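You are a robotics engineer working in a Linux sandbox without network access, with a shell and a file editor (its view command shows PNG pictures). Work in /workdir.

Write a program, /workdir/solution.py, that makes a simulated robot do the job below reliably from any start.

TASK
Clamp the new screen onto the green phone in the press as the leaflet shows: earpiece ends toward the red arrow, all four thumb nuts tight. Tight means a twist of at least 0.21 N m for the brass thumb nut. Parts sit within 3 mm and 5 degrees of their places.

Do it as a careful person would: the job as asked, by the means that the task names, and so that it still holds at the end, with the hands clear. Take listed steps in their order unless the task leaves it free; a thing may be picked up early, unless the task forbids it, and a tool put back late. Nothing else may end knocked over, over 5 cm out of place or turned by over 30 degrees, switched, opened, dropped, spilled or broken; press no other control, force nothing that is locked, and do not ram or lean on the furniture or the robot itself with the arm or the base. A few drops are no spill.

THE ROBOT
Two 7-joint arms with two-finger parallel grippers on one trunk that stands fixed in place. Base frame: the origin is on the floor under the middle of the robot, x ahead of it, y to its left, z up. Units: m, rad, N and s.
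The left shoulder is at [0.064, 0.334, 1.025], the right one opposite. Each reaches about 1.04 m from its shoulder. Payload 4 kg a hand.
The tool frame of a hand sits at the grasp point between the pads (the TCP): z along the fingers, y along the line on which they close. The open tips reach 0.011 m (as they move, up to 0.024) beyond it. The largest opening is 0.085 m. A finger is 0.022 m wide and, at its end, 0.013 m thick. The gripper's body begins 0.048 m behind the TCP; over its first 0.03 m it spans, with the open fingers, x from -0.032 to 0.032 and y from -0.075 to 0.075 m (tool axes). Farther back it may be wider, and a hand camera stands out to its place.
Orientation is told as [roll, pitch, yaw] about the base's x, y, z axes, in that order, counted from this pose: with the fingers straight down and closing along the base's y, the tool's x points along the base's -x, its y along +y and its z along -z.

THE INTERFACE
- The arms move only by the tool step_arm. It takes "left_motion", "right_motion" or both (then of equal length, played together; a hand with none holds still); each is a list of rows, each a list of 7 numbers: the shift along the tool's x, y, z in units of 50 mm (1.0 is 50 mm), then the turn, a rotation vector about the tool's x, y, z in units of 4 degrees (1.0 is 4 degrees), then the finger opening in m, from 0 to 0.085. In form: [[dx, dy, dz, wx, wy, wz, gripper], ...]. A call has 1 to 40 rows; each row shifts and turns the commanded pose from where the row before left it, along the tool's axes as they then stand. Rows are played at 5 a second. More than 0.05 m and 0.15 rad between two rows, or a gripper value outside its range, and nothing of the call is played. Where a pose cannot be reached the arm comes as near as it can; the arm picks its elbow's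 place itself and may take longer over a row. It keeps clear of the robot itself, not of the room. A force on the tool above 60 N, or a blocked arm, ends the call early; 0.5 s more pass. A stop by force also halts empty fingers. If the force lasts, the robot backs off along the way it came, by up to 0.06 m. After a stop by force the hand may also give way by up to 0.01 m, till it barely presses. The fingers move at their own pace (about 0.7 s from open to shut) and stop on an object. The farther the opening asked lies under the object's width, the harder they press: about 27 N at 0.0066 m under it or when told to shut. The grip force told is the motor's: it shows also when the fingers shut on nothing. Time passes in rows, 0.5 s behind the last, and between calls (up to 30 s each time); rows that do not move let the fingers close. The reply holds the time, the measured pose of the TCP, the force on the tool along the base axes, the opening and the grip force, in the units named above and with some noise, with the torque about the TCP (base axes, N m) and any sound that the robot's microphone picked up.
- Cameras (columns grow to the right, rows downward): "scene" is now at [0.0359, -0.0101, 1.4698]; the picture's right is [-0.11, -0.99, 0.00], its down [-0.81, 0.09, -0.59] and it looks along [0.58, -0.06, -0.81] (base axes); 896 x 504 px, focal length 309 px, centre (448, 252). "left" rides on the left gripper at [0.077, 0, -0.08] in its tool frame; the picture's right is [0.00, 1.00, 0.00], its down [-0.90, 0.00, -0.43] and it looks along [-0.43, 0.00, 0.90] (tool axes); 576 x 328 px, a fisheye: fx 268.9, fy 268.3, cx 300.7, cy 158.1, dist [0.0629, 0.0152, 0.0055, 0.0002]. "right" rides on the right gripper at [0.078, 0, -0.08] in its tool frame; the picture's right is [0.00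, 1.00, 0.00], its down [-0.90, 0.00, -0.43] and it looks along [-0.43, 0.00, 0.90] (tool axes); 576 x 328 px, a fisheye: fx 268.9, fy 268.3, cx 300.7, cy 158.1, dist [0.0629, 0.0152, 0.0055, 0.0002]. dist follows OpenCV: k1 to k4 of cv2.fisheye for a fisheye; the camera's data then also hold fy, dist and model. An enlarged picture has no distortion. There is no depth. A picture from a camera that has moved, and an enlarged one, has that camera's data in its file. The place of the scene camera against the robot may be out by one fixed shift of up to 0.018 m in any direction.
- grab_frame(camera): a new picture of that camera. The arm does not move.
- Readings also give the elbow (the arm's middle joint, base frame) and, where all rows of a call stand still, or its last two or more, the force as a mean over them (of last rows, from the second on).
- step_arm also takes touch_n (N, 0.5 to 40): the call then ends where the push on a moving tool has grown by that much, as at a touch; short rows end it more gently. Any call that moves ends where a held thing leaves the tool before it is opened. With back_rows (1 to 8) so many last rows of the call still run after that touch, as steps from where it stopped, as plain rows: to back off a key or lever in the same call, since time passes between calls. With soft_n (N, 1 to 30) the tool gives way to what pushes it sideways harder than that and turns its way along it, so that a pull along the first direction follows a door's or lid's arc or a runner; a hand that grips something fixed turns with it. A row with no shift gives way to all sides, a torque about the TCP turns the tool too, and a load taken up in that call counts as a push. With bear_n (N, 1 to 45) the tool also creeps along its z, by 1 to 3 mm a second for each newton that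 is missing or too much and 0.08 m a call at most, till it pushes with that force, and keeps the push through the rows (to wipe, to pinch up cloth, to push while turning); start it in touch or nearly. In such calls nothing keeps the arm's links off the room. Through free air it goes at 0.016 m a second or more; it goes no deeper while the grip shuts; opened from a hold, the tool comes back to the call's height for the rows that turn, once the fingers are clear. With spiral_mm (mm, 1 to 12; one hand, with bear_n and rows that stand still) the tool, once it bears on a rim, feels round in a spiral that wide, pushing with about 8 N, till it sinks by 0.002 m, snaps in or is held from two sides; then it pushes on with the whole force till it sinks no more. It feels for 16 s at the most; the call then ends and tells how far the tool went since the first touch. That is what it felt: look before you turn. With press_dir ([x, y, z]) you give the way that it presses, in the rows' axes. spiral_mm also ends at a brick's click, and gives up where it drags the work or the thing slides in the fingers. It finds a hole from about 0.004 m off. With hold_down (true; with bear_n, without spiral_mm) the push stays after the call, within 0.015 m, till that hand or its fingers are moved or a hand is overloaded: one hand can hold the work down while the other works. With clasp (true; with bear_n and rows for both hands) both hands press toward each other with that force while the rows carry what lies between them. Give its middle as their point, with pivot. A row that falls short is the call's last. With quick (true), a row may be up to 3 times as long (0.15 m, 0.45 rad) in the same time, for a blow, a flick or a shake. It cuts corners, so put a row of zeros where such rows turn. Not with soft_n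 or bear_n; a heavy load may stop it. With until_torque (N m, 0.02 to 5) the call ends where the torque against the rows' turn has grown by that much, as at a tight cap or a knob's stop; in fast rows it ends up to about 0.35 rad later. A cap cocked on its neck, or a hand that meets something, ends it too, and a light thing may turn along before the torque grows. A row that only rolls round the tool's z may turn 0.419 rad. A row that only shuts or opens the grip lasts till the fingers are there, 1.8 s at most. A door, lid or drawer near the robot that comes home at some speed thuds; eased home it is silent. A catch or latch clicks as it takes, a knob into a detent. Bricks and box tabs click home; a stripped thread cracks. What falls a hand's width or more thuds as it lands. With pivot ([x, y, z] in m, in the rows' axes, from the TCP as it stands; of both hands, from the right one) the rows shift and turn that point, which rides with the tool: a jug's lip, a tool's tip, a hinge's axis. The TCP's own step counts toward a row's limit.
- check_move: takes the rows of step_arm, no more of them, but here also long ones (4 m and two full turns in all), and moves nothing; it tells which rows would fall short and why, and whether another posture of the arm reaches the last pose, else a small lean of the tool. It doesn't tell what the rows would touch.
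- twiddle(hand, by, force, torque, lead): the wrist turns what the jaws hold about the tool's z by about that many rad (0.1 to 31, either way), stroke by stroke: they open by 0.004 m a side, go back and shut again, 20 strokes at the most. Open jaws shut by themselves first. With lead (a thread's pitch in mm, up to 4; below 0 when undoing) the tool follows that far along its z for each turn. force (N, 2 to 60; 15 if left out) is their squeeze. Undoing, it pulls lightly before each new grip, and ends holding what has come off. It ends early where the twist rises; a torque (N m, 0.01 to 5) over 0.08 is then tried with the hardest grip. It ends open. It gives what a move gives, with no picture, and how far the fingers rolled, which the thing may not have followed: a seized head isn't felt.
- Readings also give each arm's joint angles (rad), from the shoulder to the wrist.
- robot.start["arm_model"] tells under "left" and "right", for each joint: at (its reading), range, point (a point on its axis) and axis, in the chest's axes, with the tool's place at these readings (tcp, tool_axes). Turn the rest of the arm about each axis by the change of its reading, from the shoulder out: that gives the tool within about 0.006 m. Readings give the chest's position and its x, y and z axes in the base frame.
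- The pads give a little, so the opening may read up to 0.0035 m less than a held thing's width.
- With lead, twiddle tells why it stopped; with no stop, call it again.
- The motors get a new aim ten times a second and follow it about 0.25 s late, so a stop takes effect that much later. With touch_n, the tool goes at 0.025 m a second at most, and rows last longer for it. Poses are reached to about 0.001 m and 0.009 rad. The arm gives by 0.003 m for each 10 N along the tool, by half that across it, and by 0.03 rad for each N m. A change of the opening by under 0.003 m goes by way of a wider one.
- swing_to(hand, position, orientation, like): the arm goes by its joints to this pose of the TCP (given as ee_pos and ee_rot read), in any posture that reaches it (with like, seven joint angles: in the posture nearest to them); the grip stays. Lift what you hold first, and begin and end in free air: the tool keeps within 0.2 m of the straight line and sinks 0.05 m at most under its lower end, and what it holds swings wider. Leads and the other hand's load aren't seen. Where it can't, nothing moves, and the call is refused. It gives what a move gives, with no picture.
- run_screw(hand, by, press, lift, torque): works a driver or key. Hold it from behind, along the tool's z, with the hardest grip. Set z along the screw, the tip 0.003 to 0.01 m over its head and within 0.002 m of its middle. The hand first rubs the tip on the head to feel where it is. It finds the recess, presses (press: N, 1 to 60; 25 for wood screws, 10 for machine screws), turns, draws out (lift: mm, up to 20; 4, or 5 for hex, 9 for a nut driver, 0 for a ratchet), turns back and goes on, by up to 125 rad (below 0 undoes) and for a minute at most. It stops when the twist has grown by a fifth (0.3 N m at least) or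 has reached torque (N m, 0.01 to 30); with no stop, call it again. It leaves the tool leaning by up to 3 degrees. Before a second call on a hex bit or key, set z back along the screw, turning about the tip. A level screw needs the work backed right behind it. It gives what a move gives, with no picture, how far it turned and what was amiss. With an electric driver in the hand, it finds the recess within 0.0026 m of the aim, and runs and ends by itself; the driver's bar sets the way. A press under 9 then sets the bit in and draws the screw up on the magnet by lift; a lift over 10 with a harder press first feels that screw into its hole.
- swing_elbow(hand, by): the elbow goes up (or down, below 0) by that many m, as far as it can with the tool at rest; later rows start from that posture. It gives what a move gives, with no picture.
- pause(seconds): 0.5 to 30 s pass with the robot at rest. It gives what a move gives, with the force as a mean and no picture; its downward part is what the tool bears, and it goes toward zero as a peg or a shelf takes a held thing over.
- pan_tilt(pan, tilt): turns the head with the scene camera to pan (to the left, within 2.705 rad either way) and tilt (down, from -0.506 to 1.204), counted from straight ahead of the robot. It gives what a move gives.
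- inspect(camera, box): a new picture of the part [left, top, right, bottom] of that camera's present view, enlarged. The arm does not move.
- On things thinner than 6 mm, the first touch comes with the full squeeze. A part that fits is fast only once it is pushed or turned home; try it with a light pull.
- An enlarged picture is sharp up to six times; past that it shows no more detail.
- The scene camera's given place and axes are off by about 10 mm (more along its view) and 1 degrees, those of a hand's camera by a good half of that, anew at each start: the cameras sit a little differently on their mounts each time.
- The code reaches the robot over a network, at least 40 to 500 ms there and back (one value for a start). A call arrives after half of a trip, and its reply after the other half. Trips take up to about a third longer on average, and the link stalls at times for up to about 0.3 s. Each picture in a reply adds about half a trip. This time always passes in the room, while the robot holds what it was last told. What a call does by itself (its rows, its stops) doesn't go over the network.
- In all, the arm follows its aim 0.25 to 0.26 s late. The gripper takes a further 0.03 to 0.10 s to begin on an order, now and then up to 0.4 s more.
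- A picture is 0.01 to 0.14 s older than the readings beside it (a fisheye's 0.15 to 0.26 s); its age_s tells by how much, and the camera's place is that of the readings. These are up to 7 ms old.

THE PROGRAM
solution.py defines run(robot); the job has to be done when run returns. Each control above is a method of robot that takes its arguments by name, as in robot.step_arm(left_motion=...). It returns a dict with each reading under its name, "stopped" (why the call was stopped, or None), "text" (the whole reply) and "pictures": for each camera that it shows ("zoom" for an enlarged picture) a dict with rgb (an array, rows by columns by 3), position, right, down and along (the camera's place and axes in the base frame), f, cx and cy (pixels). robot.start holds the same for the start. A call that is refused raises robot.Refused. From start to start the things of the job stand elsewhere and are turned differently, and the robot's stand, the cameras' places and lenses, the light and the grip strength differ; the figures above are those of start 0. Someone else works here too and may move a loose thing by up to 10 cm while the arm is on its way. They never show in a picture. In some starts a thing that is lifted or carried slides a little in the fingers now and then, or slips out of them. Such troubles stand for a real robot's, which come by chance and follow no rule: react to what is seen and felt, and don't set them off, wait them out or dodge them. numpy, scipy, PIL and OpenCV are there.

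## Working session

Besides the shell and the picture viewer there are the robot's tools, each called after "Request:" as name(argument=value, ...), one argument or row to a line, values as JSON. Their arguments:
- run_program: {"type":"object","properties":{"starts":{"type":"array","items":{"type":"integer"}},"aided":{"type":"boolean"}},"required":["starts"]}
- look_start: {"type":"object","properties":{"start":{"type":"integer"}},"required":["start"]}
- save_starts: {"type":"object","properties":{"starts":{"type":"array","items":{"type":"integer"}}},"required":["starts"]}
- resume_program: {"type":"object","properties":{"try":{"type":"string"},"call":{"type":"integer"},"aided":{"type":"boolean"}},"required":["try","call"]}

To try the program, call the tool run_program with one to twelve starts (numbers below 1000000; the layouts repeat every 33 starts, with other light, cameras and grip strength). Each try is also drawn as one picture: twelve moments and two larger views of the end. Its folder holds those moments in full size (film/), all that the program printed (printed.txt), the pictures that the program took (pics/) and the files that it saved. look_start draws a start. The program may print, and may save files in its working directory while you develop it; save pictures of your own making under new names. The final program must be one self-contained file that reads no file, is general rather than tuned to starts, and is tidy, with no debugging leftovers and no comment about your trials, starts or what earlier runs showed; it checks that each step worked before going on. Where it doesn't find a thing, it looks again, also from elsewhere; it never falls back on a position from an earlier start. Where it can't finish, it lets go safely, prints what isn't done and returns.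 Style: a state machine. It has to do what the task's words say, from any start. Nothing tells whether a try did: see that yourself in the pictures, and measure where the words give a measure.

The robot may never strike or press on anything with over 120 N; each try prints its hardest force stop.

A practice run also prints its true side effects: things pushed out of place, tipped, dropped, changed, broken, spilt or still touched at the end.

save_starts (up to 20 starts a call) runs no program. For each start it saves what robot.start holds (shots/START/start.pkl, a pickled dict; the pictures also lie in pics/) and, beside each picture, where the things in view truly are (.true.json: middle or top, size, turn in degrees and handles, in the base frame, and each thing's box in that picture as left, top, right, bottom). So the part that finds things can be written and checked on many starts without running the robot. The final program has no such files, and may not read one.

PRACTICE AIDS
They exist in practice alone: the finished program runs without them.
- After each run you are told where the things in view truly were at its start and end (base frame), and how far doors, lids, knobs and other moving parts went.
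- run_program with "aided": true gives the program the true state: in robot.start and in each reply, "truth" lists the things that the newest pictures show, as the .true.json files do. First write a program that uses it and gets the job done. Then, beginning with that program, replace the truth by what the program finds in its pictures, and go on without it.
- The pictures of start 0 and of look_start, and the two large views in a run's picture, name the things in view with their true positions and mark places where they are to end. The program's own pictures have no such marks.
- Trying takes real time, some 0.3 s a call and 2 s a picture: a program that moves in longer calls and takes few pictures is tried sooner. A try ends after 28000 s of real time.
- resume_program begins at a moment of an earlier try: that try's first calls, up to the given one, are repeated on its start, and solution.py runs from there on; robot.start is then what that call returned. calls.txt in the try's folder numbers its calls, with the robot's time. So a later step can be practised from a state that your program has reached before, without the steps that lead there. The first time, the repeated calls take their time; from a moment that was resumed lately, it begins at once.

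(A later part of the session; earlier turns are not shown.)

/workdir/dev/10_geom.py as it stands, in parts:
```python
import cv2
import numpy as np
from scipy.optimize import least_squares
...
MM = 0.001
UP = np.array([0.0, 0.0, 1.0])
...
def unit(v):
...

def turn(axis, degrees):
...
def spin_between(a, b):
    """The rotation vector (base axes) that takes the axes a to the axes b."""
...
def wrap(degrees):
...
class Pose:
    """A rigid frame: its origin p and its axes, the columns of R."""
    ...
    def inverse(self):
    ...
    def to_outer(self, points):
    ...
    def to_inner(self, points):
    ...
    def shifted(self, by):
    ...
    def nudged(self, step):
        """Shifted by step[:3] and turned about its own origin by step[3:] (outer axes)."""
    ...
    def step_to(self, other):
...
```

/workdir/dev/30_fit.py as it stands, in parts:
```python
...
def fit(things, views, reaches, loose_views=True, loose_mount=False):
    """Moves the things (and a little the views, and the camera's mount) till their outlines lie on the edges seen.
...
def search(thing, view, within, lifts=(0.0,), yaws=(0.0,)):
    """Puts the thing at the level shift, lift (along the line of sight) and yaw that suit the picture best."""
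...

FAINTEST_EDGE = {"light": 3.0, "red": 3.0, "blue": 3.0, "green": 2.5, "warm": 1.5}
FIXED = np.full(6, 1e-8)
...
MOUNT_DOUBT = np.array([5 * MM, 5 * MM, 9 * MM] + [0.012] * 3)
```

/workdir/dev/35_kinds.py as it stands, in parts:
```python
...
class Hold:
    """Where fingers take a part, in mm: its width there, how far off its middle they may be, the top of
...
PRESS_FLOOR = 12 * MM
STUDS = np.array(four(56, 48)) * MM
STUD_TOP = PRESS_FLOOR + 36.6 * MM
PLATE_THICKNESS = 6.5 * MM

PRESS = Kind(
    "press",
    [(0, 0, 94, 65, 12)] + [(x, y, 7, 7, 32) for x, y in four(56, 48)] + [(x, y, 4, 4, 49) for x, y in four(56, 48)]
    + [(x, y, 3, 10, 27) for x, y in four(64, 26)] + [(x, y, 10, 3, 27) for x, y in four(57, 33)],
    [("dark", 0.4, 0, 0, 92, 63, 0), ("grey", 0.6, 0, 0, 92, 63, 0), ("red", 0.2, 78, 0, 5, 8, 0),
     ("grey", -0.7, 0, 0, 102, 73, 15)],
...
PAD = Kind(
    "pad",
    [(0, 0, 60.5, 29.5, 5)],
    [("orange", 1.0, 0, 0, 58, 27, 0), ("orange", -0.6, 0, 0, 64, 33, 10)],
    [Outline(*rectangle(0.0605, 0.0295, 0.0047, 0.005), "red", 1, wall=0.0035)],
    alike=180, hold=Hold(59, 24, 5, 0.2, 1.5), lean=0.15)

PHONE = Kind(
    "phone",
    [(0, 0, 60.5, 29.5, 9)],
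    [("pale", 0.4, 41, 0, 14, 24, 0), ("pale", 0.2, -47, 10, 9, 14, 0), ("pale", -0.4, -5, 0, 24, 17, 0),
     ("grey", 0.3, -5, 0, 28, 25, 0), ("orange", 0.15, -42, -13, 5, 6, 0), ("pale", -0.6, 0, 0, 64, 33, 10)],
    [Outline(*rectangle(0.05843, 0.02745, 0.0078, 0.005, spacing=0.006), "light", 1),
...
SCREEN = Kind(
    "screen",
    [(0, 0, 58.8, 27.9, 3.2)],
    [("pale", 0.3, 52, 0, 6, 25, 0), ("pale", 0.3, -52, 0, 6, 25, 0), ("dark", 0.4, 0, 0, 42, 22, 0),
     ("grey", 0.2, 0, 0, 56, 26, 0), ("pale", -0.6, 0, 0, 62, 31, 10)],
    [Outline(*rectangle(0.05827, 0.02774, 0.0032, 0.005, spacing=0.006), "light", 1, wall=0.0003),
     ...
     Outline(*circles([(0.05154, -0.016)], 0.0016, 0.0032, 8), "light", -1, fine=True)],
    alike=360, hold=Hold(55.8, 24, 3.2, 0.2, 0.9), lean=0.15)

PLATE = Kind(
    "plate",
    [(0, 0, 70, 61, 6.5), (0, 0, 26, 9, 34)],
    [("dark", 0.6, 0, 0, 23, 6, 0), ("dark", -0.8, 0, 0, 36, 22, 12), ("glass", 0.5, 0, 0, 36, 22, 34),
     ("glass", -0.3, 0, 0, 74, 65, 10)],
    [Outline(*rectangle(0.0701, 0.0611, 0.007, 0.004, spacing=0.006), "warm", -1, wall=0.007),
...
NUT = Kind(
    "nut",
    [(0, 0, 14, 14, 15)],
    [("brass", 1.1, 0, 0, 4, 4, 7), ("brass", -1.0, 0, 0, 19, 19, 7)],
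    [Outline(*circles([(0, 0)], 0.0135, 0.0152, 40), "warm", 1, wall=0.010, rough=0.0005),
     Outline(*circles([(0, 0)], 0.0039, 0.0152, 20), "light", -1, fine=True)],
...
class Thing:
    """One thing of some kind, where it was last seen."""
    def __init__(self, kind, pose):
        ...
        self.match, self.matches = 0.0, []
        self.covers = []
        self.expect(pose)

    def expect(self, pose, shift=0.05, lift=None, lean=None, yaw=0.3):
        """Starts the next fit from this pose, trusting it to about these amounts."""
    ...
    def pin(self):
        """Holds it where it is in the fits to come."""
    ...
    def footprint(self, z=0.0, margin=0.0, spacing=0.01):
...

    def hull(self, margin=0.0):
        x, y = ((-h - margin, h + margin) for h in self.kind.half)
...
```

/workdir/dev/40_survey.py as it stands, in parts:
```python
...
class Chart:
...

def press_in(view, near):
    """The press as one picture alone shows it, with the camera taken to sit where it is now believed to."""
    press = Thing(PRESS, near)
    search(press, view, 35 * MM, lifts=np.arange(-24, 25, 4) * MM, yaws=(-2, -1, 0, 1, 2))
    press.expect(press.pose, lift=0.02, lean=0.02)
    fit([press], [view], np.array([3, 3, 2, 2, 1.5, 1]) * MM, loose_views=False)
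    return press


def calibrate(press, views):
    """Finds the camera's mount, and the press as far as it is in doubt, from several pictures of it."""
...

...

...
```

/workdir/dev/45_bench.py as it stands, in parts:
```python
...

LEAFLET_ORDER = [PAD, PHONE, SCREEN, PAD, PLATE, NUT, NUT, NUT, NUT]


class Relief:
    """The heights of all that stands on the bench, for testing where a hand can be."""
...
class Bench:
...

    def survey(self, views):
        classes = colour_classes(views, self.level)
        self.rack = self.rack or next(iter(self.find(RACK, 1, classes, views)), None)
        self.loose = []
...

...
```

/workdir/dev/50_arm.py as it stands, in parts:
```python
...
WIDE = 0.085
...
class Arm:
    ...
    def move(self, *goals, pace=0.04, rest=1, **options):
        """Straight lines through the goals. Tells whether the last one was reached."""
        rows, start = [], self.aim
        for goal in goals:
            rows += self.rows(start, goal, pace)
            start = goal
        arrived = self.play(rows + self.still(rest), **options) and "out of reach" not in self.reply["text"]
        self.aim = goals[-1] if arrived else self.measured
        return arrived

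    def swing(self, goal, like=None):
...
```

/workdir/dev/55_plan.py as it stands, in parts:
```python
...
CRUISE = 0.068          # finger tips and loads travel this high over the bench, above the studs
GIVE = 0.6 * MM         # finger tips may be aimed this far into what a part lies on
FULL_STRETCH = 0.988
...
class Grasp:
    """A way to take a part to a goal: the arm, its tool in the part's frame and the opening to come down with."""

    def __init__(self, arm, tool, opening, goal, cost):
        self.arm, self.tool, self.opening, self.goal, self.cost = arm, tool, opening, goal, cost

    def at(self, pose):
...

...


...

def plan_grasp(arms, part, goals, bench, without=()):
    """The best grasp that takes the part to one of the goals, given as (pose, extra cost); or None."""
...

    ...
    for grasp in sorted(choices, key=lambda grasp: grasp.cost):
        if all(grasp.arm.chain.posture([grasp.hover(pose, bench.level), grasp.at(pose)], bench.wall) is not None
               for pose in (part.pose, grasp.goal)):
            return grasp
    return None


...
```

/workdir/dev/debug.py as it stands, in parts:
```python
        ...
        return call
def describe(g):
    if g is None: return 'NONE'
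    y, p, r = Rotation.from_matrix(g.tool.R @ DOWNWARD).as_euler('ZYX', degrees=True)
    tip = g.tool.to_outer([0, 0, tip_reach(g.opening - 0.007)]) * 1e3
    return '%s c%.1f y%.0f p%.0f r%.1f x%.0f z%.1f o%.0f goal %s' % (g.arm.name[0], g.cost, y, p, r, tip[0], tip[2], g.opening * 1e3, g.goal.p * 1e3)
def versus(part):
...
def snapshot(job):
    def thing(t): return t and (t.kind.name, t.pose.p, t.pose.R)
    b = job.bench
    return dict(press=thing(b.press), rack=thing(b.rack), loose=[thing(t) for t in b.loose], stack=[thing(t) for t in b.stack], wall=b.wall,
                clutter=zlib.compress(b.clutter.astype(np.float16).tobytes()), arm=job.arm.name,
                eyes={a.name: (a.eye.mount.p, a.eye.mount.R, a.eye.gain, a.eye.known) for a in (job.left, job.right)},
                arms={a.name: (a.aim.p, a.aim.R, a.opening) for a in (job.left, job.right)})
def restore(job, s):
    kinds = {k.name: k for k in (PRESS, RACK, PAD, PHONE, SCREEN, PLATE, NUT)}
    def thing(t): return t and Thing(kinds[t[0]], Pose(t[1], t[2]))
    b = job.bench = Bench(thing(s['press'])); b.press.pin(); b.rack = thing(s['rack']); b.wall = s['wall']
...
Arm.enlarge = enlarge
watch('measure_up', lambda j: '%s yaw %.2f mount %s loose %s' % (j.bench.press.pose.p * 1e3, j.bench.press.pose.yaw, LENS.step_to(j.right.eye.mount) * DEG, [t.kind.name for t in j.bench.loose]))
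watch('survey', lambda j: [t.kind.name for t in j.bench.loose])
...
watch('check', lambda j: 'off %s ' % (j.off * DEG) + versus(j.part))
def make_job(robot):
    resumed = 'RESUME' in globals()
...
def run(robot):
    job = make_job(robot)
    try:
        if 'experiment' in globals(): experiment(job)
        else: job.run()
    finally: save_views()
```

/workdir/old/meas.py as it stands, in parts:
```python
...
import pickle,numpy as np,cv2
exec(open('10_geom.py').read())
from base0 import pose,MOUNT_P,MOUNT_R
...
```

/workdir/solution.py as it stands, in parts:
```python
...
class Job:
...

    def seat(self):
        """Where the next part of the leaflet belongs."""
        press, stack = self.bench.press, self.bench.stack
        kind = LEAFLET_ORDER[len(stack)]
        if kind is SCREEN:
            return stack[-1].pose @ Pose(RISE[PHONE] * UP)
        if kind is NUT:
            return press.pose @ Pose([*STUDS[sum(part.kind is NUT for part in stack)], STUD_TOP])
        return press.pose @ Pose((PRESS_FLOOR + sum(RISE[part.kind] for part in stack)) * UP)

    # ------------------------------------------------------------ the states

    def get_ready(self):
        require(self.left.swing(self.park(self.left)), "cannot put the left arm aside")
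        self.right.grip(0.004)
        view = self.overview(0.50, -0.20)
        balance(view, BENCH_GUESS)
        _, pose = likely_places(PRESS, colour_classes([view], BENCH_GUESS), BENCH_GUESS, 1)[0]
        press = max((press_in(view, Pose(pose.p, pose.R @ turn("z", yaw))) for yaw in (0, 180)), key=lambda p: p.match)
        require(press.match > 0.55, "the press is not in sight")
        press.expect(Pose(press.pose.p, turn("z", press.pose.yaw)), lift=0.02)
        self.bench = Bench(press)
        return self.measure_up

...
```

View /tmp/a.png

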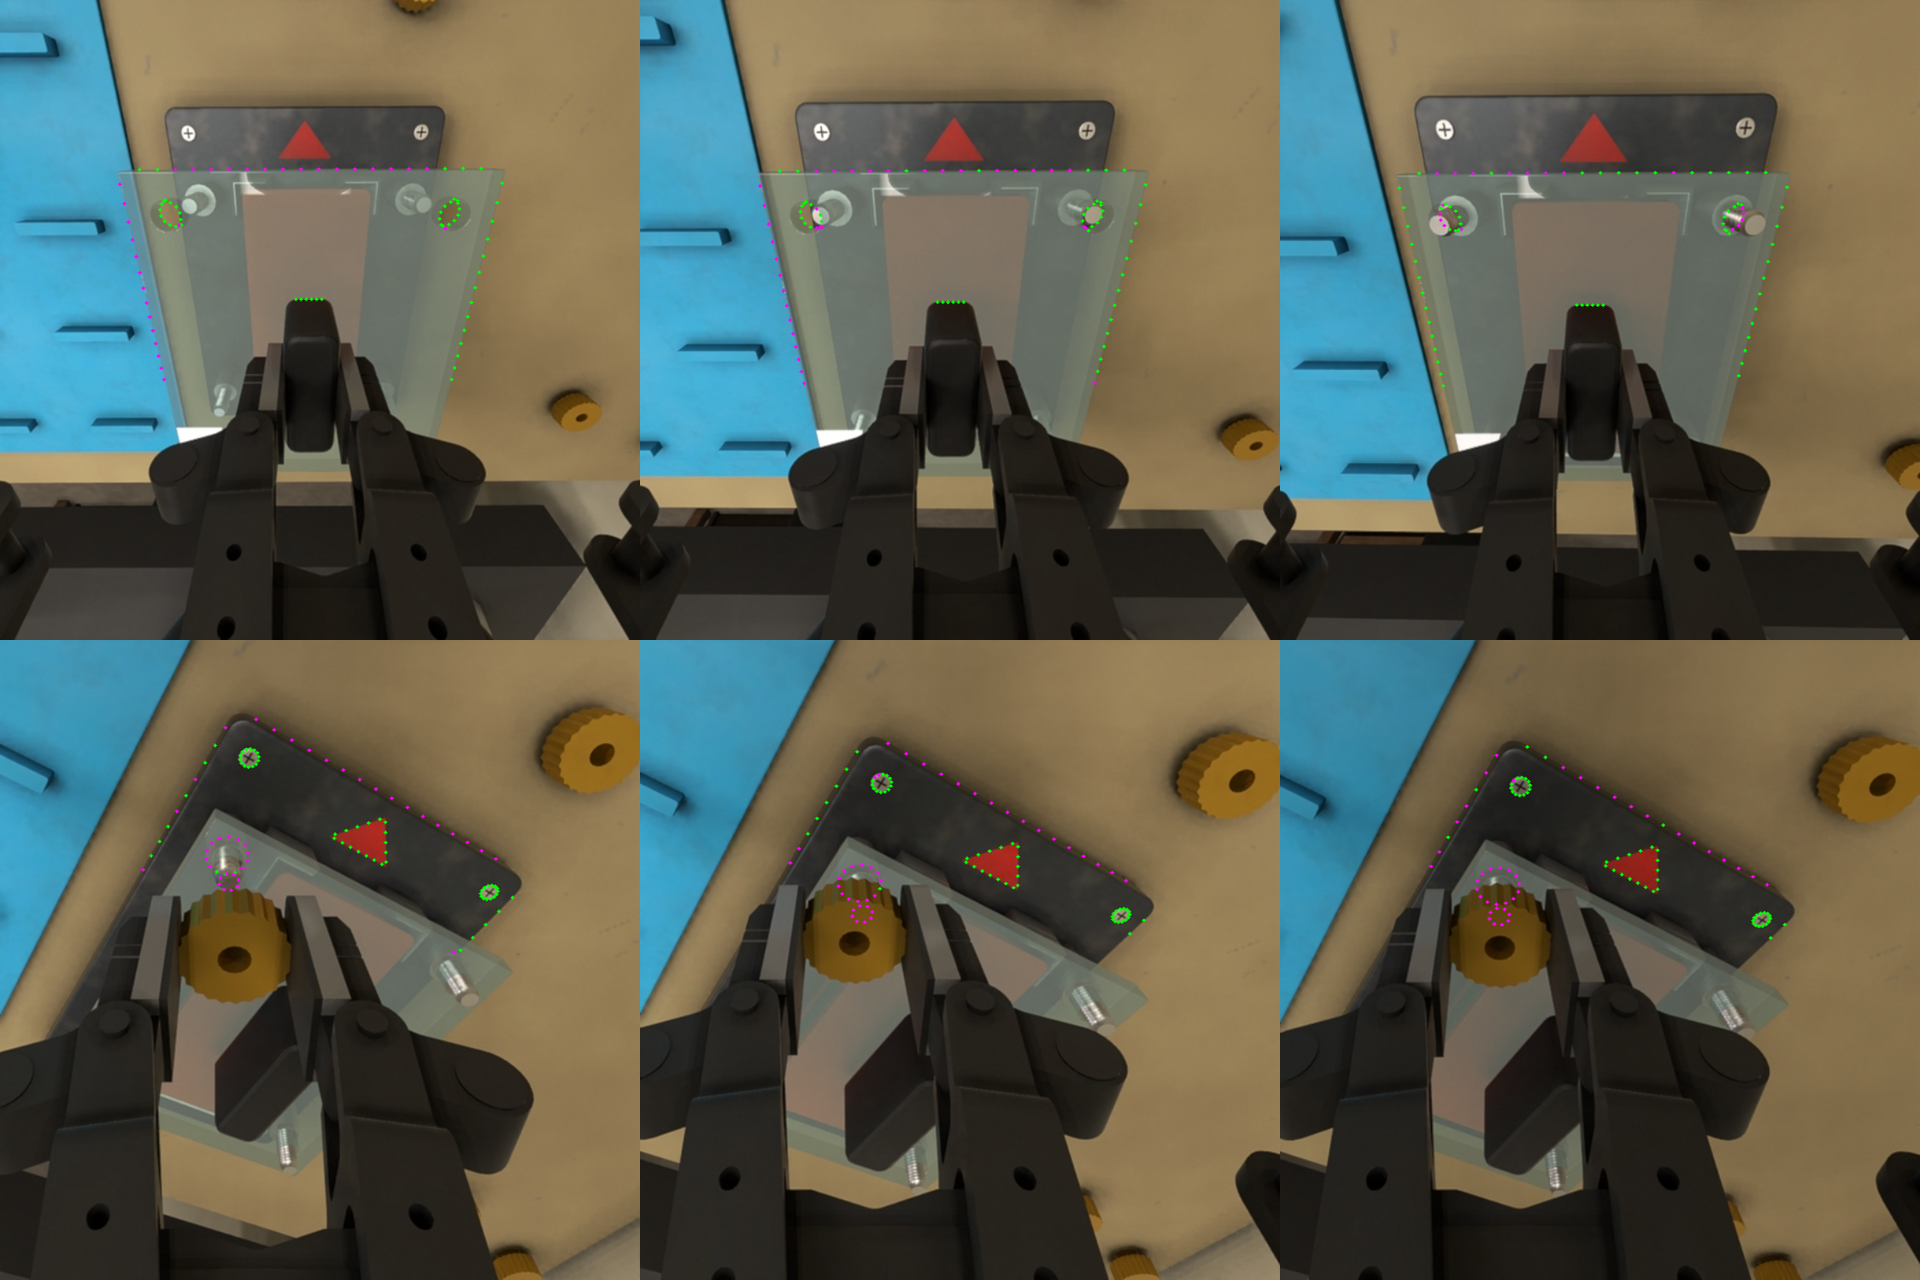

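```bash
cd /workdir/dev; python3 - <<'E'
def sub(f, pairs):
    s=open(f).read()
    for a,b in pairs:
        assert s.count(a)==1,(f,a,s.count(a))
        s=s.replace(a,b)
    open(f,'w').write(s)
sub('10_geom.py',[("import cv2\n",'''"""Loads the screen press in the leaflet's order (pad, phone, screen, pad, plate) and tightens its four nuts.

Things are found by fitting their known outlines to enlarged pictures from the hand cameras.
The work itself is the state machine `Job` at the end of the file.
"""
import re

import cv2
''')])
sub('30_fit.py',[('''FAINTEST_EDGE = {''','''def locate(thing, view, others=()):
    """Fits the thing to a close picture where it is expected; failing that, round there and round other poses."""
    start = thing.expected
    fit([thing], [view], CLOSE_FIT, loose_views=False)
    best = (thing.match + 0.1, thing.match, thing.pose)
    for pose in [start, *others]:
        if best[1] > 0.8:
            break
        thing.pose = pose
        search(thing, view, 20 * MM, lifts=np.array([-5, 0, 5]) * MM, yaws=(-6, 0, 6) if thing.kind.alike else (0,))
        thing.expected = thing.pose
        fit([thing], [view], CLOSE_FIT, loose_views=False)
        if thing.match > best[0]:
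            best = (thing.match, thing.match, thing.pose)
    _, thing.match, thing.pose = best


CLOSE_FIT = np.array([5, 4, 3, 3, 2, 1.5, 1, 1]) * MM
FAINTEST_EDGE = {''')])
sub('35_kinds.py',[("PLATE_THICKNESS = 6.5 * MM\n",""),("(0, 0, 70, 61, 6.5)","(0, 0, 70, 61, 7)"),
 ("Hold(55.8, 24, 3.2, 0.2, 0.9)","Hold(55.8, 24, 3.2, -0.5, 0.9)"),("Hold(59, 24, 5, 0.2, 1.5)","Hold(59, 24, 5, -0.2, 1.5)"),
 ("""        self.covers = []
""","""        self.covers = []
        self.inspected = False
        self.twist = 0.0
"""),
 ("""    def hull(self""","""    def offset_from(self, place):
        \"\"\"The step from the place to it, leaving out turns after which it looks the same.\"\"\"
        period = self.kind.alike or 1e-6
        alike = period * np.round(wrap(self.pose.yaw - place.yaw) / period)
        return Pose(place.p, place.R @ turn("z", alike)).step_to(self.pose)

    def hull(self""")])
sub('40_survey.py',[
('''def press_in(view, near):
    """The press as one picture alone shows it, with the camera taken to sit where it is now believed to."""
    press = Thing(PRESS, near)
    search(press, view, 35 * MM, lifts=np.arange(-24, 25, 4) * MM, yaws=(-2, -1, 0, 1, 2))
    press.expect(press.pose, lift=0.02, lean=0.02)
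    fit([press], [view], np.array([3, 3, 2, 2, 1.5, 1]) * MM, loose_views=False)
    return press
''','''def fixture_in(view, kind, near):
    """The press or the rack as one picture alone shows it, with the camera where it is now believed to sit."""
    fixture = Thing(kind, near)
    search(fixture, view, 35 * MM, lifts=np.arange(-24, 25, 4) * MM, yaws=(-2, -1, 0, 1, 2))
    fixture.expect(fixture.pose, lift=0.02, lean=0.02)
    fit([fixture], [view], CLOSE_FIT[2:], loose_views=False)
    return fixture
''')])
s=open('40_survey.py').read()
i=s.index('def calibrate')
s=s[:i]+'''def calibrate(fixture, views):
    """Finds the camera's mount, and the fixture as far as it is in doubt, from several pictures of it."""
    eye = views[0].eye
    sightings = [(view, fixture_in(view, fixture.kind, fixture.pose)) for view in views]
    sightings = [(view.tool, view.camera.inverse() @ seen.pose) for view, seen in sightings if seen.match > 0.5]
    if len(sightings) < 2:
        return False

    def misfit(x):
        mount, pose = LENS.nudged(x[:6]), fixture.expected.nudged(x[6:] * fixture.doubt)
        gaps = [pose.step_to(tool @ mount @ seen) / ([MM] * 3 + [0.01] * 3) for tool, seen in sightings]
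        return np.concatenate([*gaps, x[:6] / MOUNT_DOUBT, x[6:]])

    x = least_squares(misfit, np.zeros(12), loss="soft_l1").x
    eye.mount, fixture.pose = LENS.nudged(x[:6]), fixture.expected.nudged(x[6:] * fixture.doubt)
    fit([fixture], views, np.array([3, 2, 2, 1.5, 1, 1, 1]) * MM, loose_mount=True)
    return np.sum(fixture.matches > 0.55) >= max(2, len(views) - 1)
'''
open('40_survey.py','w').write(s)
sub('45_bench.py',[('''NUT, NUT, NUT, NUT]
''','''NUT, NUT, NUT, NUT]
RISE = {PAD: 5 * MM, PHONE: 7 * MM, SCREEN: 3.2 * MM, PLATE: 7 * MM}    # from a part's seat to the next one's
NUT_SEAT = PRESS_FLOOR + sum(RISE[kind] for kind in LEAFLET_ORDER if kind is not NUT)
'''),
('''    def survey(self, views):
        classes = colour_classes(views, self.level)
''','''    def seat(self):
        """Where the next part of the leaflet belongs; for a nut, where it meets its stud."""
        kind = LEAFLET_ORDER[len(self.stack)]
        if kind is SCREEN:
            return self.stack[-1].pose @ Pose(RISE[PHONE] * UP)
        if kind is NUT:
            return self.press.pose @ Pose([*STUDS[sum(part.kind is NUT for part in self.stack)], STUD_TOP])
        return self.press.pose @ Pose((PRESS_FLOOR + sum(RISE[part.kind] for part in self.stack)) * UP)

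    def in_the_way(self, part):
        """The loose parts that lie on this one, or where it and the fingers are to go."""
        room = {PLATE: (0.085, 0.075), NUT: (0.0, 0.0)}.get(part.kind, (0.066, 0.048))

        def overlaps(other, pose, half):
            return np.any(np.all(np.abs(pose.to_inner(other.footprint(spacing=0.004))[:, :2]) < half, axis=1))

        return [other for other in self.loose if other is not part and (
            overlaps(other, self.press.pose, room)
            or overlaps(other, part.pose, part.kind.half - 3 * MM) and other.pose.p[2] > part.pose.p[2])]

    def survey(self, views):
        classes = colour_classes(views, self.level)
''')])
sub('50_arm.py',[
('''        rows, start = [], self.aim
        for goal in goals:
            rows += self.rows(start, goal, pace)
            start = goal
        arrived = self.play(rows + self.still(rest), **options) and "out of reach" not in self.reply["text"]
        self.aim = goals[-1] if arrived else self.measured
        return arrived
''','''        lines = list(zip([self.aim, *goals], goals))
        rows = [row for start, goal in lines for row in self.rows(start, goal, pace)]
        arrived = self.play(rows + self.still(rest), **options) and "out of reach" not in self.reply["text"]
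        self.aim = goals[-1] if arrived else self.stopped_on(lines)
        return arrived

    def stopped_on(self, lines):
        """The commanded pose after a stop: it lies on the lines, as far along as the tool got."""
        lever = np.array([1, 1, 1, 0.1, 0.1, 0.1])
        aim, least = self.measured, 4 * MM
        for start, goal in lines:
            line, gone = start.step_to(goal) * lever, start.step_to(self.measured) * lever
            along = line * np.clip(gone @ line / max(line @ line, 1e-12), 0, 1)
            if np.linalg.norm(gone - along) <= least:
                aim, least = start.nudged(along / lever), np.linalg.norm(gone - along)
        return aim

    def bear(self, *goals, force):
        """Goes through the goals while pressing straight down."""
        self.move(*goals, pace=0.003, bear_n=force, press_dir=(self.aim.R.T @ -UP).tolist())
        self.aim = self.aim.shifted((self.measured.p[2] - self.aim.p[2]) * UP)

    def twiddle(self, by, lead, torque):
        """Screws down what lies between the fingers. Tells the twist at which it stopped (0: it did not)."""
        self.reply = self.robot.twiddle(hand=self.name, by=float(by), lead=lead / MM, torque=torque)
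        self.aim, self.opening = self.measured, min(self.width, WIDE)
        why = self.reply["stopped"] or ""
        told = re.search(r"about (\\d+\\.\\d+) N m", why)
        return torque if "torque asked for" in why else float(told.group(1)) if told else 0.0
''')])
sub('55_plan.py',[("GIVE = 0.6 * MM ","GIVE = 1.0 * MM "),
('''    """A way to take a part to a goal: the arm, its tool in the part's frame and the opening to come down with."""

    def __init__(self, arm, tool, opening, goal, cost):
        self.arm, self.tool, self.opening, self.goal, self.cost = arm, tool, opening, goal, cost
''','''    """A way to get a part to a goal: the arm, its tool in the part's frame and the opening to come down with.

    With `slides`, the part is not gripped but drawn along under the finger tips.
    """

    def __init__(self, arm, tool, opening, goal, cost=0.0, slides=False):
        self.arm, self.tool, self.opening, self.goal, self.cost, self.slides = arm, tool, opening, goal, cost, slides
'''),
('''def plan_grasp(arms''','''def half_turn(tool, about):
    """Tool poses along half a turn clockwise round the upright through a point."""
    return [Pose(about, turn("z", -angle)) @ tool.shifted(-about) for angle in range(0, 181, 6)]


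def onward(kind, tool, goal, level):
    """The tool poses that follow on one another once a part is over its goal."""
    on_stud = kind is NUT and goal.p[2] > level + NUT_SEAT
    return half_turn(tool, goal.p)[::15] if on_stud else [tool]


def plan_grasp(arms'''),
('''        if all(grasp.arm.chain.posture([grasp.hover(pose, bench.level), grasp.at(pose)], bench.wall) is not None
               for pose in (part.pose, grasp.goal)):
            return grasp
    return None
''','''        paths = ([grasp.hover(part.pose, bench.level), grasp.at(part.pose)],
                 [grasp.hover(grasp.goal, bench.level), *onward(part.kind, grasp.at(grasp.goal), grasp.goal, bench.level)])
        if all(grasp.arm.chain.posture(path, bench.wall) is not None for path in paths):
            return grasp
    return None


def plan_slide(arms, part, shift, bench):
    """A way to draw the part along by this level shift with the finger tips on its top; or None."""
    relief, goal = Relief(bench, without=[part]), part.pose.shifted(shift)
    opening = 0.025 if part.kind.hold.offset else 0.004
    top = min(part.kind.height, part.kind.hold.top)
    for pitch in (0, 12, -12, 25, -25):
        for arm in arms:
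            for yaw in sorted(range(0, 360, 45), key=lambda yaw: abs(wrap(part.pose.yaw + yaw - arm.aim.yaw - 180))):
                R = facing(yaw, pitch)
                tool = Pose((top + 0.011 * abs(R[2, 0])) * UP - tip_reach(opening) * R[:, 2], R)
                grasp = Grasp(arm, tool, opening, goal, slides=True)
                path = [grasp.hover(part.pose, bench.level), grasp.at(part.pose), grasp.at(goal)]
                if (all(relief.depth(pose.to_outer(HAND), roomy=True) < -4 * MM
                        and relief.depth(pose.to_outer(finger_points(opening))) < 0 for pose in path)
                        and arm.chain.posture(path, bench.wall) is not None):
                    return grasp
    return None


def plan_making_room(arms, part, goals, bench):
    """The shortest slide after which the part can be gripped; or None."""
    relief = Relief(bench, without=[part])
    underside = part.footprint(margin=-2 * MM, spacing=0.003)
    for distance in (0.015, 0.03, 0.05, 0.08):
        for angle in range(0, 360, 45):
            shift = distance * turn("z", part.pose.yaw + angle)[:, 0]
            swept = np.vstack([underside + share * shift for share in np.linspace(0, 1, 9)])
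            moved = Thing(part.kind, part.pose.shifted(shift))
            if (relief.depth(swept) < max(relief.depth(underside), 0) + 1.5 * MM
                    and relief.under(moved.footprint()).min() > bench.level - MM
                    and plan_grasp(arms, moved, goals, bench, without=[part])):
                slide = plan_slide(arms, part, shift, bench)
                if slide:
                    return slide
    return None
''')])
E
cat > 70_job.py <<'E'

# ---------------------------------------------------------------- the job

BENCH_GUESS = 0.74          # only for aiming the first pictures; the true height is felt
TOUCH = 4.0                 # N
THREAD_LEAD = 1.25 * MM
SNUG, TIGHT = 0.10, 0.28    # N m: as each nut is run down, and in the crosswise round that follows
PLAY = {PAD: 2.0 * MM, PHONE: 2.0 * MM, SCREEN: 0.9 * MM, PLATE: 2.2 * MM, NUT: 1.5 * MM}   # off its seat, at most
PATIENCE = 14               # tries at one step of the leaflet
ELSEWHERE = [(0.0, 0.0), (0.07, 0.09), (-0.06, -0.03), (0.0, 0.17)]     # shifts of the overviews, in turn


class Setback(Exception):
    """A step did not work out."""


def require(condition, complaint):
    if not condition:
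        raise Setback(complaint)


class Job:
    """The state machine. Each state is a method that does one step, checks it, and returns the next state.

    get_ready > measure_up > choose > approach > take > carry > lower > let_go > check > choose ...
    A nut goes from lower by start_nut to turn_nut; a part that has no room for the fingers goes by slide.
    Any setback leads to recover > survey > choose; the end, good or bad, is finish.
    """

    def __init__(self, robot):
        self.robot = robot
        self.right, self.left = Arm(robot, "right"), Arm(robot, "left")
        self.arm = self.right
        self.bench = None
        self.part = self.grasp = None       # what is being worked on, and how
        self.in_hand = self.source = None   # a held part's pose in the tool frame, and where the tool took it
        self.tries = self.surveys = 0

    def run(self):
        state = self.get_ready
        while state:
            try:
                state = state()
            except (Setback, self.robot.Refused) as setback:
                print(f"{state.__name__}: {setback}")
                self.tries += 1
                state = self.recover if self.tries < PATIENCE else self.finish

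    # ------------------------------------------------------------ moving

    def travel(self, goal, then=()):
        """Takes the working hand through the air to the goal, by the first way that is clear."""
        arm, bench = self.arm, self.bench
        load = self.in_hand.to_outer(Thing(self.part.kind, Pose()).footprint()) if self.in_hand else np.zeros((0, 3))
        relief = Relief(bench, without=[self.part] if self.in_hand else [])
        middle = bench.press.pose.p + (-0.04, 0.28 * (arm is self.left), 0.17)
        high = [pose.shifted(0.05 * UP) for pose in (arm.aim, goal)]
        hubs = [Pose(middle, facing(pose.yaw + 180)) for pose in (arm.aim, goal)]
        for stops in ([], high, hubs[:1], hubs[1:], hubs, [high[0], *hubs, high[1]]):
            postures = [arm.chain.posture([stop], bench.wall) for stop in stops]
            postures.append(arm.chain.posture([goal, *then], bench.wall))
            if (all(posture is not None for posture in postures)
                    and way_is_clear(arm, [arm.joints, *postures], load, relief, bench.wall)):
                for stop, posture in zip([*stops, goal], postures):
                    require(arm.swing(stop, posture), f"stopped on the way: {arm.reply['stopped']}")
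                return
        raise Setback("no clear way")

    def rise(self):
        """Lifts the fingers, and what they hold, straight up to where they travel. Tells whether they got there."""
        arm, level = self.arm, self.bench.level if self.bench else BENCH_GUESS
        points = finger_points(arm.opening)
        if self.in_hand:
            points = np.vstack([points, self.in_hand.to_outer(Thing(self.part.kind, Pose()).hull())])
        lift = level + CRUISE - arm.aim.to_outer(points)[:, 2].min()
        return lift < 2 * MM or arm.move(arm.aim.shifted(lift * UP), pace=0.005, touch_n=15)

    def parking(self, arm):
        return Pose([0.34, 0.36 if arm is self.left else -0.28, 1.08], facing(180))

    def switch_to(self, arm):
        if arm is not self.arm:
            self.travel(self.parking(self.arm))
            self.arm = arm
        if arm is self.left and not arm.eye.known:
            self.learn_left_eye()

    def holding(self):
        return self.in_hand is not None and abs(self.arm.width + MM - self.part.kind.hold.width) < 4 * MM

    def unload(self):
        """Sets down what is still held, where it came from if it can get there, and lifts the hand clear."""
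        arm = self.arm
        if self.holding() and self.rise():
            try:
                self.travel(self.source.shifted(CRUISE * UP), then=[self.source])
            except Setback as setback:
                print(f"putting the {self.part.kind.name} down where it is: {setback}")
            arm.move(arm.aim.shifted(-0.15 * UP), pace=0.004, touch_n=TOUCH)
        if self.in_hand:
            arm.grip(self.part.kind.hold.width + 0.008)
        self.in_hand = None
        self.rise()

    # ------------------------------------------------------------ looking

    def overview(self, x, y):
        R = facing(180, 12)
        goal = Pose(np.array([x, y, BENCH_GUESS + 0.43]) - R @ LENS.p, R)
        if self.right.eye.known:
            self.travel(goal)
        else:
            require(self.arm.swing(goal), "cannot get over the bench")
        return self.arm.enlarge([105, 0, 495, 170])

    def overviews(self):
        self.switch_to(self.right)
        self.arm.grip(0.004)
        x, y = self.bench.press.pose.p[:2] + ELSEWHERE[self.surveys % len(ELSEWHERE)]
        return [self.overview(min(x - 0.03, 0.63), y + side) for side in (0.26, 0.06, -0.14)]

    def views_of(self, fixture, distance, stances):
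        views, centre = [], fixture.pose.to_outer([0, 0, fixture.kind.blocks[0, 4]])
        for stance in stances:
            if self.arm.swing(viewpoint(centre, distance, facing(*stance), -0.12)):
                views.append(self.arm.look(fixture.hull(5 * MM)))
        require(views, f"cannot look at the {fixture.kind.name}")
        return views

    def learn_left_eye(self):
        """Finds how the left camera sits and shows colours, by the rack that the right one has measured."""
        rack = self.bench.rack
        require(rack, "the rack is not in sight")
        self.arm.grip(0.004)
        balance(self.overview(rack.pose.p[0] - 0.08, rack.pose.p[1] + 0.10), self.bench.level)
        rack.pin()
        views = self.views_of(rack, 0.30, [(270, -5, 0), (0, -5, 10), (320, -15, 0)])
        require(calibrate(rack, views), "the pictures of the rack disagree")
        self.arm.eye.known = True

    def sight(self, expected, others=()):
        """Looks closely at the part, and at the press if that is near. Returns where the tool truly is."""
        part, press = self.part, self.bench.press
        part.expect(expected, shift=0.005, lift=0.003, lean=0.05)
        near = np.linalg.norm((expected.p - press.pose.p)[:2]) < 0.08
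        view = self.arm.look(np.vstack([part.hull(8 * MM), *[press.hull()] * int(near)]))
        locate(part, view, others)
        require(part.match > (0.4 if part.kind is PLATE else 0.6), f"the {part.kind.name} is not where it should be")
        if near:
            seen = view.tool.inverse() @ part.pose
            press.covers = [part] if part.kind is not PLATE else []
            fit([press], [view], CLOSE_FIT[1:])
            press.covers = []
            view.slack *= press.match > 0.45
            part.pose = view.tool.nudged(view.slack) @ seen
        return view.tool.nudged(view.slack)

    def sight_load(self):
        """Sees how the part sits in the fingers. Returns where the tool truly is."""
        require(self.holding(), f"the {self.part.kind.name} has left the fingers")
        tips = Pose([0, 0, tip_reach(self.arm.width)])
        swung = [self.arm.aim @ tips @ Pose(R=turn("y", angle)) @ tips.inverse() @ self.in_hand for angle in (-10, 10)]
        tool = self.sight(self.arm.aim @ self.in_hand, swung)
        self.in_hand = tool.inverse() @ self.part.pose
        return tool

    # ------------------------------------------------------------ the states: finding things

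    def get_ready(self):
        """Puts the left arm aside and finds the press."""
        require(self.left.swing(self.parking(self.left)), "cannot put the left arm aside")
        self.right.grip(0.004)
        view = self.overview(*np.add((0.50, -0.20), ELSEWHERE[self.tries % len(ELSEWHERE)]))
        balance(view, BENCH_GUESS)
        _, pose = likely_places(PRESS, colour_classes([view], BENCH_GUESS), BENCH_GUESS, 1)[0]
        either_way = [fixture_in(view, PRESS, Pose(pose.p, pose.R @ turn("z", yaw))) for yaw in (0, 180)]
        press = max(either_way, key=lambda press: press.match)
        require(press.match > 0.55, "the press is not in sight")
        press.expect(Pose(press.pose.p, turn("z", press.pose.yaw)), lift=0.02)
        self.bench = Bench(press)
        return self.measure_up

    def measure_up(self):
        """Measures the press and the camera's mount together, feels the bench's height, and finds the parts."""
        arm, bench, press = self.arm, self.bench, self.bench.press
        wide = self.overviews()
        close = self.views_of(press, 0.23, [(340, 12, 0), (260, 5, 12), (100, 5, 12), (180, 20, 0)])
        require(calibrate(press, close), "the pictures of the press disagree")
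        fit([press], close + wide, CLOSE_FIT[2:], loose_mount=True)
        bench.survey(wide)

        spots = Relief(bench).flat_spots(0.025, 0.025)
        spot = spots[np.linalg.norm(spots - press.pose.p, axis=1).argmin()]
        tool = Pose(spot + (tip_reach(arm.width) + 0.004) * UP, facing(180))
        self.travel(tool.shifted(0.05 * UP))
        felt = []
        for _ in range(3):
            arm.move(tool.shifted(0.003 * UP), touch_n=TOUCH)
            require(not arm.move(tool.shifted(-0.012 * UP), pace=0.002, touch_n=3), "nothing is under the fingers")
            felt.append(arm.measured.p[2] - tip_reach(arm.width) - spot[2])
        self.rise()
        require(abs(np.mean(felt)) < 0.004, "the bench is not where it looked to be")
        press.expect(press.pose.shifted(np.mean(felt) * UP), lift=0.0001)
        fit([press], close + wide, CLOSE_FIT[2:], loose_mount=True)
        press.pin()
        arm.eye.known = True
        bench.rack = None
        bench.survey(wide)
        return self.choose

    def survey(self):
        """Finds the loose parts anew."""
        views = self.overviews()
        self.bench.survey(views)
        return self.choose

    def choose(self):
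        """Decides what to move next, and how."""
        bench, arms = self.bench, [self.right, self.left]
        self.tries += 1
        if self.tries > PATIENCE:
            return self.finish
        if len(bench.stack) == len(LEAFLET_ORDER):
            self.part = next((part for part in bench.stack if part.kind is NUT and part.twist < TIGHT), None)
            return self.revisit if self.part else self.finish

        kind, seat = LEAFLET_ORDER[len(bench.stack)], bench.seat()
        parts = sorted((part for part in bench.loose if part.kind is kind),
                       key=lambda part: (len(bench.in_the_way(part)), np.linalg.norm(part.pose.p - seat.p)))
        if not parts:
            self.surveys += 1
            raise Setback(f"the {kind.name} is not in sight")
        self.part = parts[0]
        off = self.part.offset_from(seat)
        if not self.part.inspected and np.linalg.norm(off[:2]) < 6 * MM and abs(off[5]) < 0.1:
            return self.revisit

        seats = [(Pose(seat.p, seat.R @ turn("z", yaw)), 0) for yaw in np.arange(0, 360, kind.alike or 90)]
        blocking = bench.in_the_way(parts[0])
        tasks = [(part, spare_places(part, bench) + ([] if blocking else seats)) for part in blocking or parts]
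        for plan in (plan_grasp, plan_making_room):
            for self.part, goals in tasks:
                self.grasp = plan(arms, self.part, goals, bench)
                if self.grasp:
                    return self.approach
        self.surveys += 1
        raise Setback(f"no way to take the {self.part.kind.name}")

    # ------------------------------------------------------------ the states: moving a part

    def approach(self):
        """Brings the fingers over the part, and makes sure of where it lies."""
        part, bench, planned = self.part, self.bench, self.grasp
        self.switch_to(planned.arm)
        self.arm.grip(planned.opening)
        self.travel(planned.hover(part.pose, bench.level), then=[planned.at(part.pose)])
        believed = part.pose
        self.sight(believed)
        if np.linalg.norm(part.pose.p - believed.p) > 0.006:
            return self.choose
        if planned.slides:
            return self.slide
        self.grasp = plan_grasp([self.arm], part, [(planned.goal, 0)], bench)
        if not self.grasp:
            return self.choose
        if np.linalg.norm(spin_between(self.grasp.at(part.pose).R, self.arm.aim.R)) > 0.5:
            self.travel(self.grasp.hover(part.pose, bench.level), then=[self.grasp.at(part.pose)])
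        return self.take

    def take(self):
        """Grips the part and lifts it."""
        arm, part = self.arm, self.part
        self.source, across = self.grasp.at(part.pose), part.pose.R[:, 2]
        arm.opening = self.grasp.opening
        require(arm.move(self.grasp.hover(part.pose, self.bench.level), rest=0), f"stopped over the {part.kind.name}")
        arm.move(self.source.shifted(0.014 * across), self.source, pace=0.005, touch_n=TOUCH)
        require((arm.aim.p - self.source.p) @ across < 2 * MM, f"the fingers met something by the {part.kind.name}")
        arm.grip(part.kind.hold.width - 0.009)
        self.in_hand = self.grasp.tool.inverse()
        require(self.holding(), f"the {part.kind.name} is not between the fingers")
        require(self.rise(), f"the {part.kind.name} did not come up")
        self.sight_load()
        return self.carry

    def carry(self):
        """Takes the part over its goal."""
        goal, level = self.grasp.goal, self.bench.level
        tool = goal @ self.in_hand.inverse()
        self.travel(tool.shifted((level + CRUISE - goal.p[2]) * UP), then=onward(self.part.kind, tool, goal, level))
        return self.lower

    def lower(self):
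        """Lines the part up by sight just over its goal, lowers it till it touches, and looks whether it is in."""
        arm, part, goal = self.arm, self.part, self.grasp.goal
        relief = Relief(self.bench, without=[part])
        rim = relief.under(Thing(part.kind, goal).footprint(margin=0.004, spacing=0.002)).max()
        poised = (rim + 0.003 - goal.p[2]) * UP
        seating = np.linalg.norm(goal.p - self.bench.seat().p) < MM
        lowered, drift = False, np.zeros(6)
        for attempt in range(12):
            tool = self.sight_load()
            off, wanted = goal.step_to(part.pose), goal @ self.in_hand.inverse()
            aside = np.linalg.norm(off[:2]) + 0.5 * part.kind.half[0] * abs(off[5])
            propped = max(relief.depth(wanted.to_outer(finger_points(arm.width))), 0)
            require(propped < 6 * MM, f"the {part.kind.name} sits badly in the fingers")
            slack = (0.06 * attempt if seating else 3) * MM
            if lowered and off[2] < propped + 2.5 * MM and aside < PLAY[part.kind] + slack:
                return self.start_nut if seating and part.kind is NUT else self.let_go
            if not lowered:
                drift = 0.7 * tool.step_to(arm.aim)
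            wanted = wanted.nudged(drift)
            lowered = (not lowered and aside < 0.7 * MM + slack and np.linalg.norm(off[3:5]) < 0.02
                       and (off[2] < poised[2] + 2 * MM or not seating))
            if lowered:
                arm.move(wanted.shifted(-0.003 * UP), pace=0.003, touch_n=3)
            else:
                raised = arm.aim.shifted(max(poised[2] - off[2], 0) * UP)
                level = wanted.shifted(max(poised[2], off[2]) * UP)
                arm.move(*[raised, level] * int(abs(off[2] - poised[2]) > 2 * MM), wanted.shifted(poised),
                         pace=0.005, touch_n=8)
        raise Setback(f"the {part.kind.name} will not go in")

    def let_go(self):
        """Opens the fingers and lifts them clear."""
        self.arm.grip(self.part.kind.hold.width + 0.007)
        self.in_hand, self.part.pose = None, self.grasp.goal
        require(self.rise(), "the fingers are caught")
        return self.check

    def slide(self):
        """Draws the part along under the finger tips."""
        arm, part = self.arm, self.part
        start, shift = self.grasp.at(part.pose), (self.grasp.goal.p - part.pose.p) * (1, 1, 0)
        arm.opening = self.grasp.opening
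        require(arm.move(self.grasp.hover(part.pose, self.bench.level), rest=3), f"stopped over the {part.kind.name}")
        touched = not arm.move(start.shifted(0.008 * UP), start.shifted(-0.005 * UP), pace=0.004, touch_n=2)
        require(touched and arm.aim.p[2] < start.p[2] + 4 * MM, f"the fingers missed the {part.kind.name}")
        arm.bear(*[arm.aim] * 3, arm.aim.shifted(shift), force=4)
        require(self.rise(), "the fingers are caught")
        part.pose = part.pose.shifted(shift)
        return self.check

    def revisit(self):
        """Brings the right hand over a part that is in the press already."""
        self.switch_to(self.right)
        self.arm.grip(self.part.kind.hold.width + 0.014)
        height = self.bench.level + CRUISE + 0.012 + tip_reach(self.arm.opening)
        self.travel(Pose([*self.part.pose.p[:2], height], facing(180)))
        return self.turn_nut if self.part.kind is NUT else self.check

    def check(self):
        """Sees where the part has come to lie. One that is nearly in its seat is nudged home."""
        bench, part, seat = self.bench, self.part, self.bench.seat()
        self.sight(part.pose)
        part.inspected = True
        off = part.offset_from(seat)
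        aside, askew = np.linalg.norm(off[:2]), abs(off[5])
        if part.kind is not LEAFLET_ORDER[len(bench.stack)] or part.kind is NUT or aside > 5 * MM or askew > 0.06:
            return self.choose
        high, tilted = (1.1 * MM, 0.016) if part.kind is SCREEN else (2 * MM, 0.025)
        if aside < PLAY[part.kind] + 0.3 * MM and abs(off[2]) < high and np.linalg.norm(off[3:5]) < tilted:
            part.pose = Pose([*part.pose.p[:2], seat.p[2]], turn("z", part.pose.yaw))
            return self.advance()
        self.tries += 1
        home = -unit(off[:3] * (1, 1, 0)) * (aside + 1.5 * MM)
        self.grasp = part.kind is SCREEN and self.tries < PATIENCE and plan_slide([self.arm], part, home, bench)
        return self.slide if self.grasp else self.choose

    def advance(self):
        if self.part in self.bench.loose:
            self.bench.loose.remove(self.part)
            self.bench.stack.append(self.part)
        self.tries = 0
        return self.choose

    # ------------------------------------------------------------ the states: the nuts

    def start_nut(self):
        """Gives the nut half a turn while pressing on it, and tries with a light pull whether the thread has it."""
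        arm, stud = self.arm, self.grasp.goal
        arm.bear(*half_turn(arm.aim, stud.p), force=4)
        if arm.move(arm.aim.shifted(0.008 * UP), pace=0.002, touch_n=9):
            self.tries += 1
            require(self.tries < PATIENCE, "the nut does not take on its thread")
            return self.carry if self.rise() else self.recover
        require(self.holding(), "the nut has left the fingers")
        arm.grip(NUT.hold.width + 0.014)
        self.in_hand, self.part.pose = None, stud.shifted(-2 * MM * UP)
        return self.turn_nut

    def turn_nut(self):
        """Turns the nut until it is seen down on the plate and has taken the twist that is due."""
        arm, nut, press = self.arm, self.part, self.bench.press.pose
        due = TIGHT if nut in self.bench.stack else SNUG
        stud = press.to_outer([*STUDS[np.linalg.norm(STUDS - press.to_inner(nut.pose.p)[:2], axis=1).argmin()], NUT_SEAT])
        nut.inspected = True
        for _ in range(7):
            tool = self.sight(Pose([*stud[:2], nut.pose.p[2]]))
            require(np.linalg.norm((nut.pose.p - stud)[:2]) < 2.5 * MM and nut.pose.tilt < 6, "the nut is not on its stud")
            to_go = np.clip(nut.pose.p[2] - stud[2], 0, STUD_TOP - NUT_SEAT)
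            if to_go < 2 * MM and nut.twist >= due:
                require(self.rise(), "the fingers are caught")
                return self.advance()
            centred = Pose(stud + (to_go + 4 * MM + tip_reach(NUT.hold.width)) * UP, facing(arm.aim.yaw + 180))
            centred = centred.shifted(0.7 * (arm.aim.p - tool.p))
            above = centred.shifted(max(arm.aim.p[2] - centred.p[2], 0) * UP)
            require(arm.move(above, centred, pace=0.005, touch_n=8), "the fingers met something by the nut")
            nut.twist = arm.twiddle(min(31, 4 + 2 * np.pi * to_go / THREAD_LEAD), THREAD_LEAD, due)
            nut.pose = Pose(stud + max(to_go + arm.aim.p[2] - centred.p[2], 0) * UP)
        raise Setback("the nut will not go tight")

    # ------------------------------------------------------------ the states: setbacks and the end

    def recover(self):
        """Gets the hand empty and clear, to look at everything afresh."""
        self.unload()
        return self.survey if self.right.eye.known else self.get_ready

    def finish(self):
        """Takes the hand away and says what is left undone."""
        try:
            self.unload()
            if self.right.eye.known:
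                self.travel(self.parking(self.arm))
        except (Setback, self.robot.Refused) as setback:
            print(f"finish: {setback}")
        stack = self.bench.stack if self.bench else []
        undone = [f"a {kind.name} is not in place" for kind in LEAFLET_ORDER[len(stack):]]
        undone += ["a nut is not tight" for part in stack if part.kind is NUT and part.twist < TIGHT]
        print("Not done: " + ", ".join(undone) if undone else "Done: the press is loaded and its four nuts are tight.")


def run(robot):
    Job(robot).run()
E
python3 - <<'E'
s=open('/workdir/dev/debug.py').read()
i=s.index("watch('measure_up'"); j=s.index("def make_job")
s=s[:i]+'''watch('measure_up', lambda j: '%s yaw %.2f mount %s loose %s' % (j.bench.press.pose.p * 1e3, j.bench.press.pose.yaw, LENS.step_to(j.right.eye.mount) * DEG, ''.join(t.kind.name[:2] for t in j.bench.loose)))
watch('learn_left_eye', lambda j: 'mount %s %s' % (LENS.step_to(j.left.eye.mount) * DEG, j.bench.rack.matches))
watch('survey', lambda j: [t.kind.name for t in j.bench.loose])
watch('choose', lambda j: j.part and j.part.kind.name + ' ' + describe(j.grasp))
watch('approach', lambda j: versus(j.part) + ' ' + describe(j.grasp))
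watch('take', lambda j: 'width %.1f force %.0f' % (j.arm.width * 1e3, j.arm.reading('finger_force')))
watch('sight_load', lambda j: 'm%.2f/%.2f off %s slip %s' % (j.part.match, j.bench.press.match, j.grasp.goal.step_to(j.part.pose) * DEG, j.grasp.tool.step_to(j.in_hand.inverse()) * DEG))
watch('slide', lambda j: '')
watch('start_nut', lambda j: 'caught' if j.in_hand is None else 'NOT CAUGHT')
_check = Job.check
def check(self):
    seat = self.bench.seat(); _sight = self.sight
    def sight(*a):
        try: return _sight(*a)
        finally: print('[%d] check off %s %s' % (CALLS[0], self.part.offset_from(seat) * DEG, versus(self.part)))
    self.sight = sight
    try: return _check(self)
    finally: del self.sight
Job.check = check
_twiddle = Arm.twiddle
def twiddle(self, by, lead, torque):
    j = JOB[0]; before = versus(j.part) + ' press m%.2f' % j.bench.press.match
    t = _twiddle(self, by, lead, torque)
    print('[%d %.0fs] twiddle %.1f tq %.2f -> %.2f rolled %s | %s' % (CALLS[0], j.robot.t, by, torque, t, self.reply.get('fingers rolled'), before), flush=True)
    return t
Arm.twiddle = twiddle
watch('turn_nut', lambda j: versus(j.part))
'''+s[j:]
s=s.replace("def describe(g):\n    if g is None","def describe(g):\n    if not g")
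s=s.replace("    return '%s c%.1f","    return 'SLIDE ' * g.slides + '%s c%.1f")
s=s.replace("def thing(t): return t and (t.kind.name, t.pose.p, t.pose.R)","def thing(t): return t and (t.kind.name, t.pose.p, t.pose.R, t.twist, t.inspected)")
s=s.replace("    def thing(t): return t and Thing(kinds[t[0]], Pose(t[1], t[2]))","""    def thing(t):
        if not t: return None
        o = Thing(kinds[t[0]], Pose(t[1], t[2]))
        if len(t) > 3: o.twist, o.inspected = t[3:]
        return o""")
s=s.replace("    job = make_job(robot)\n","    job = make_job(robot)\n    if 'STOP_AT' in globals():\n        plain = job.choose\n        def choose(): return plain() if len(job.bench.stack) < STOP_AT else job.finish\n        job.choose = choose\n")
open('/workdir/dev/debug.py','w').write(s)
E
echo "STOP_AT=5" > _stop.py; ./build.sh debug.py _stop.py; python3 -m pyflakes ../solution.py 2>&1 | head
```

```text
1712 solution.py
python3.13: No module named pyflakes
```

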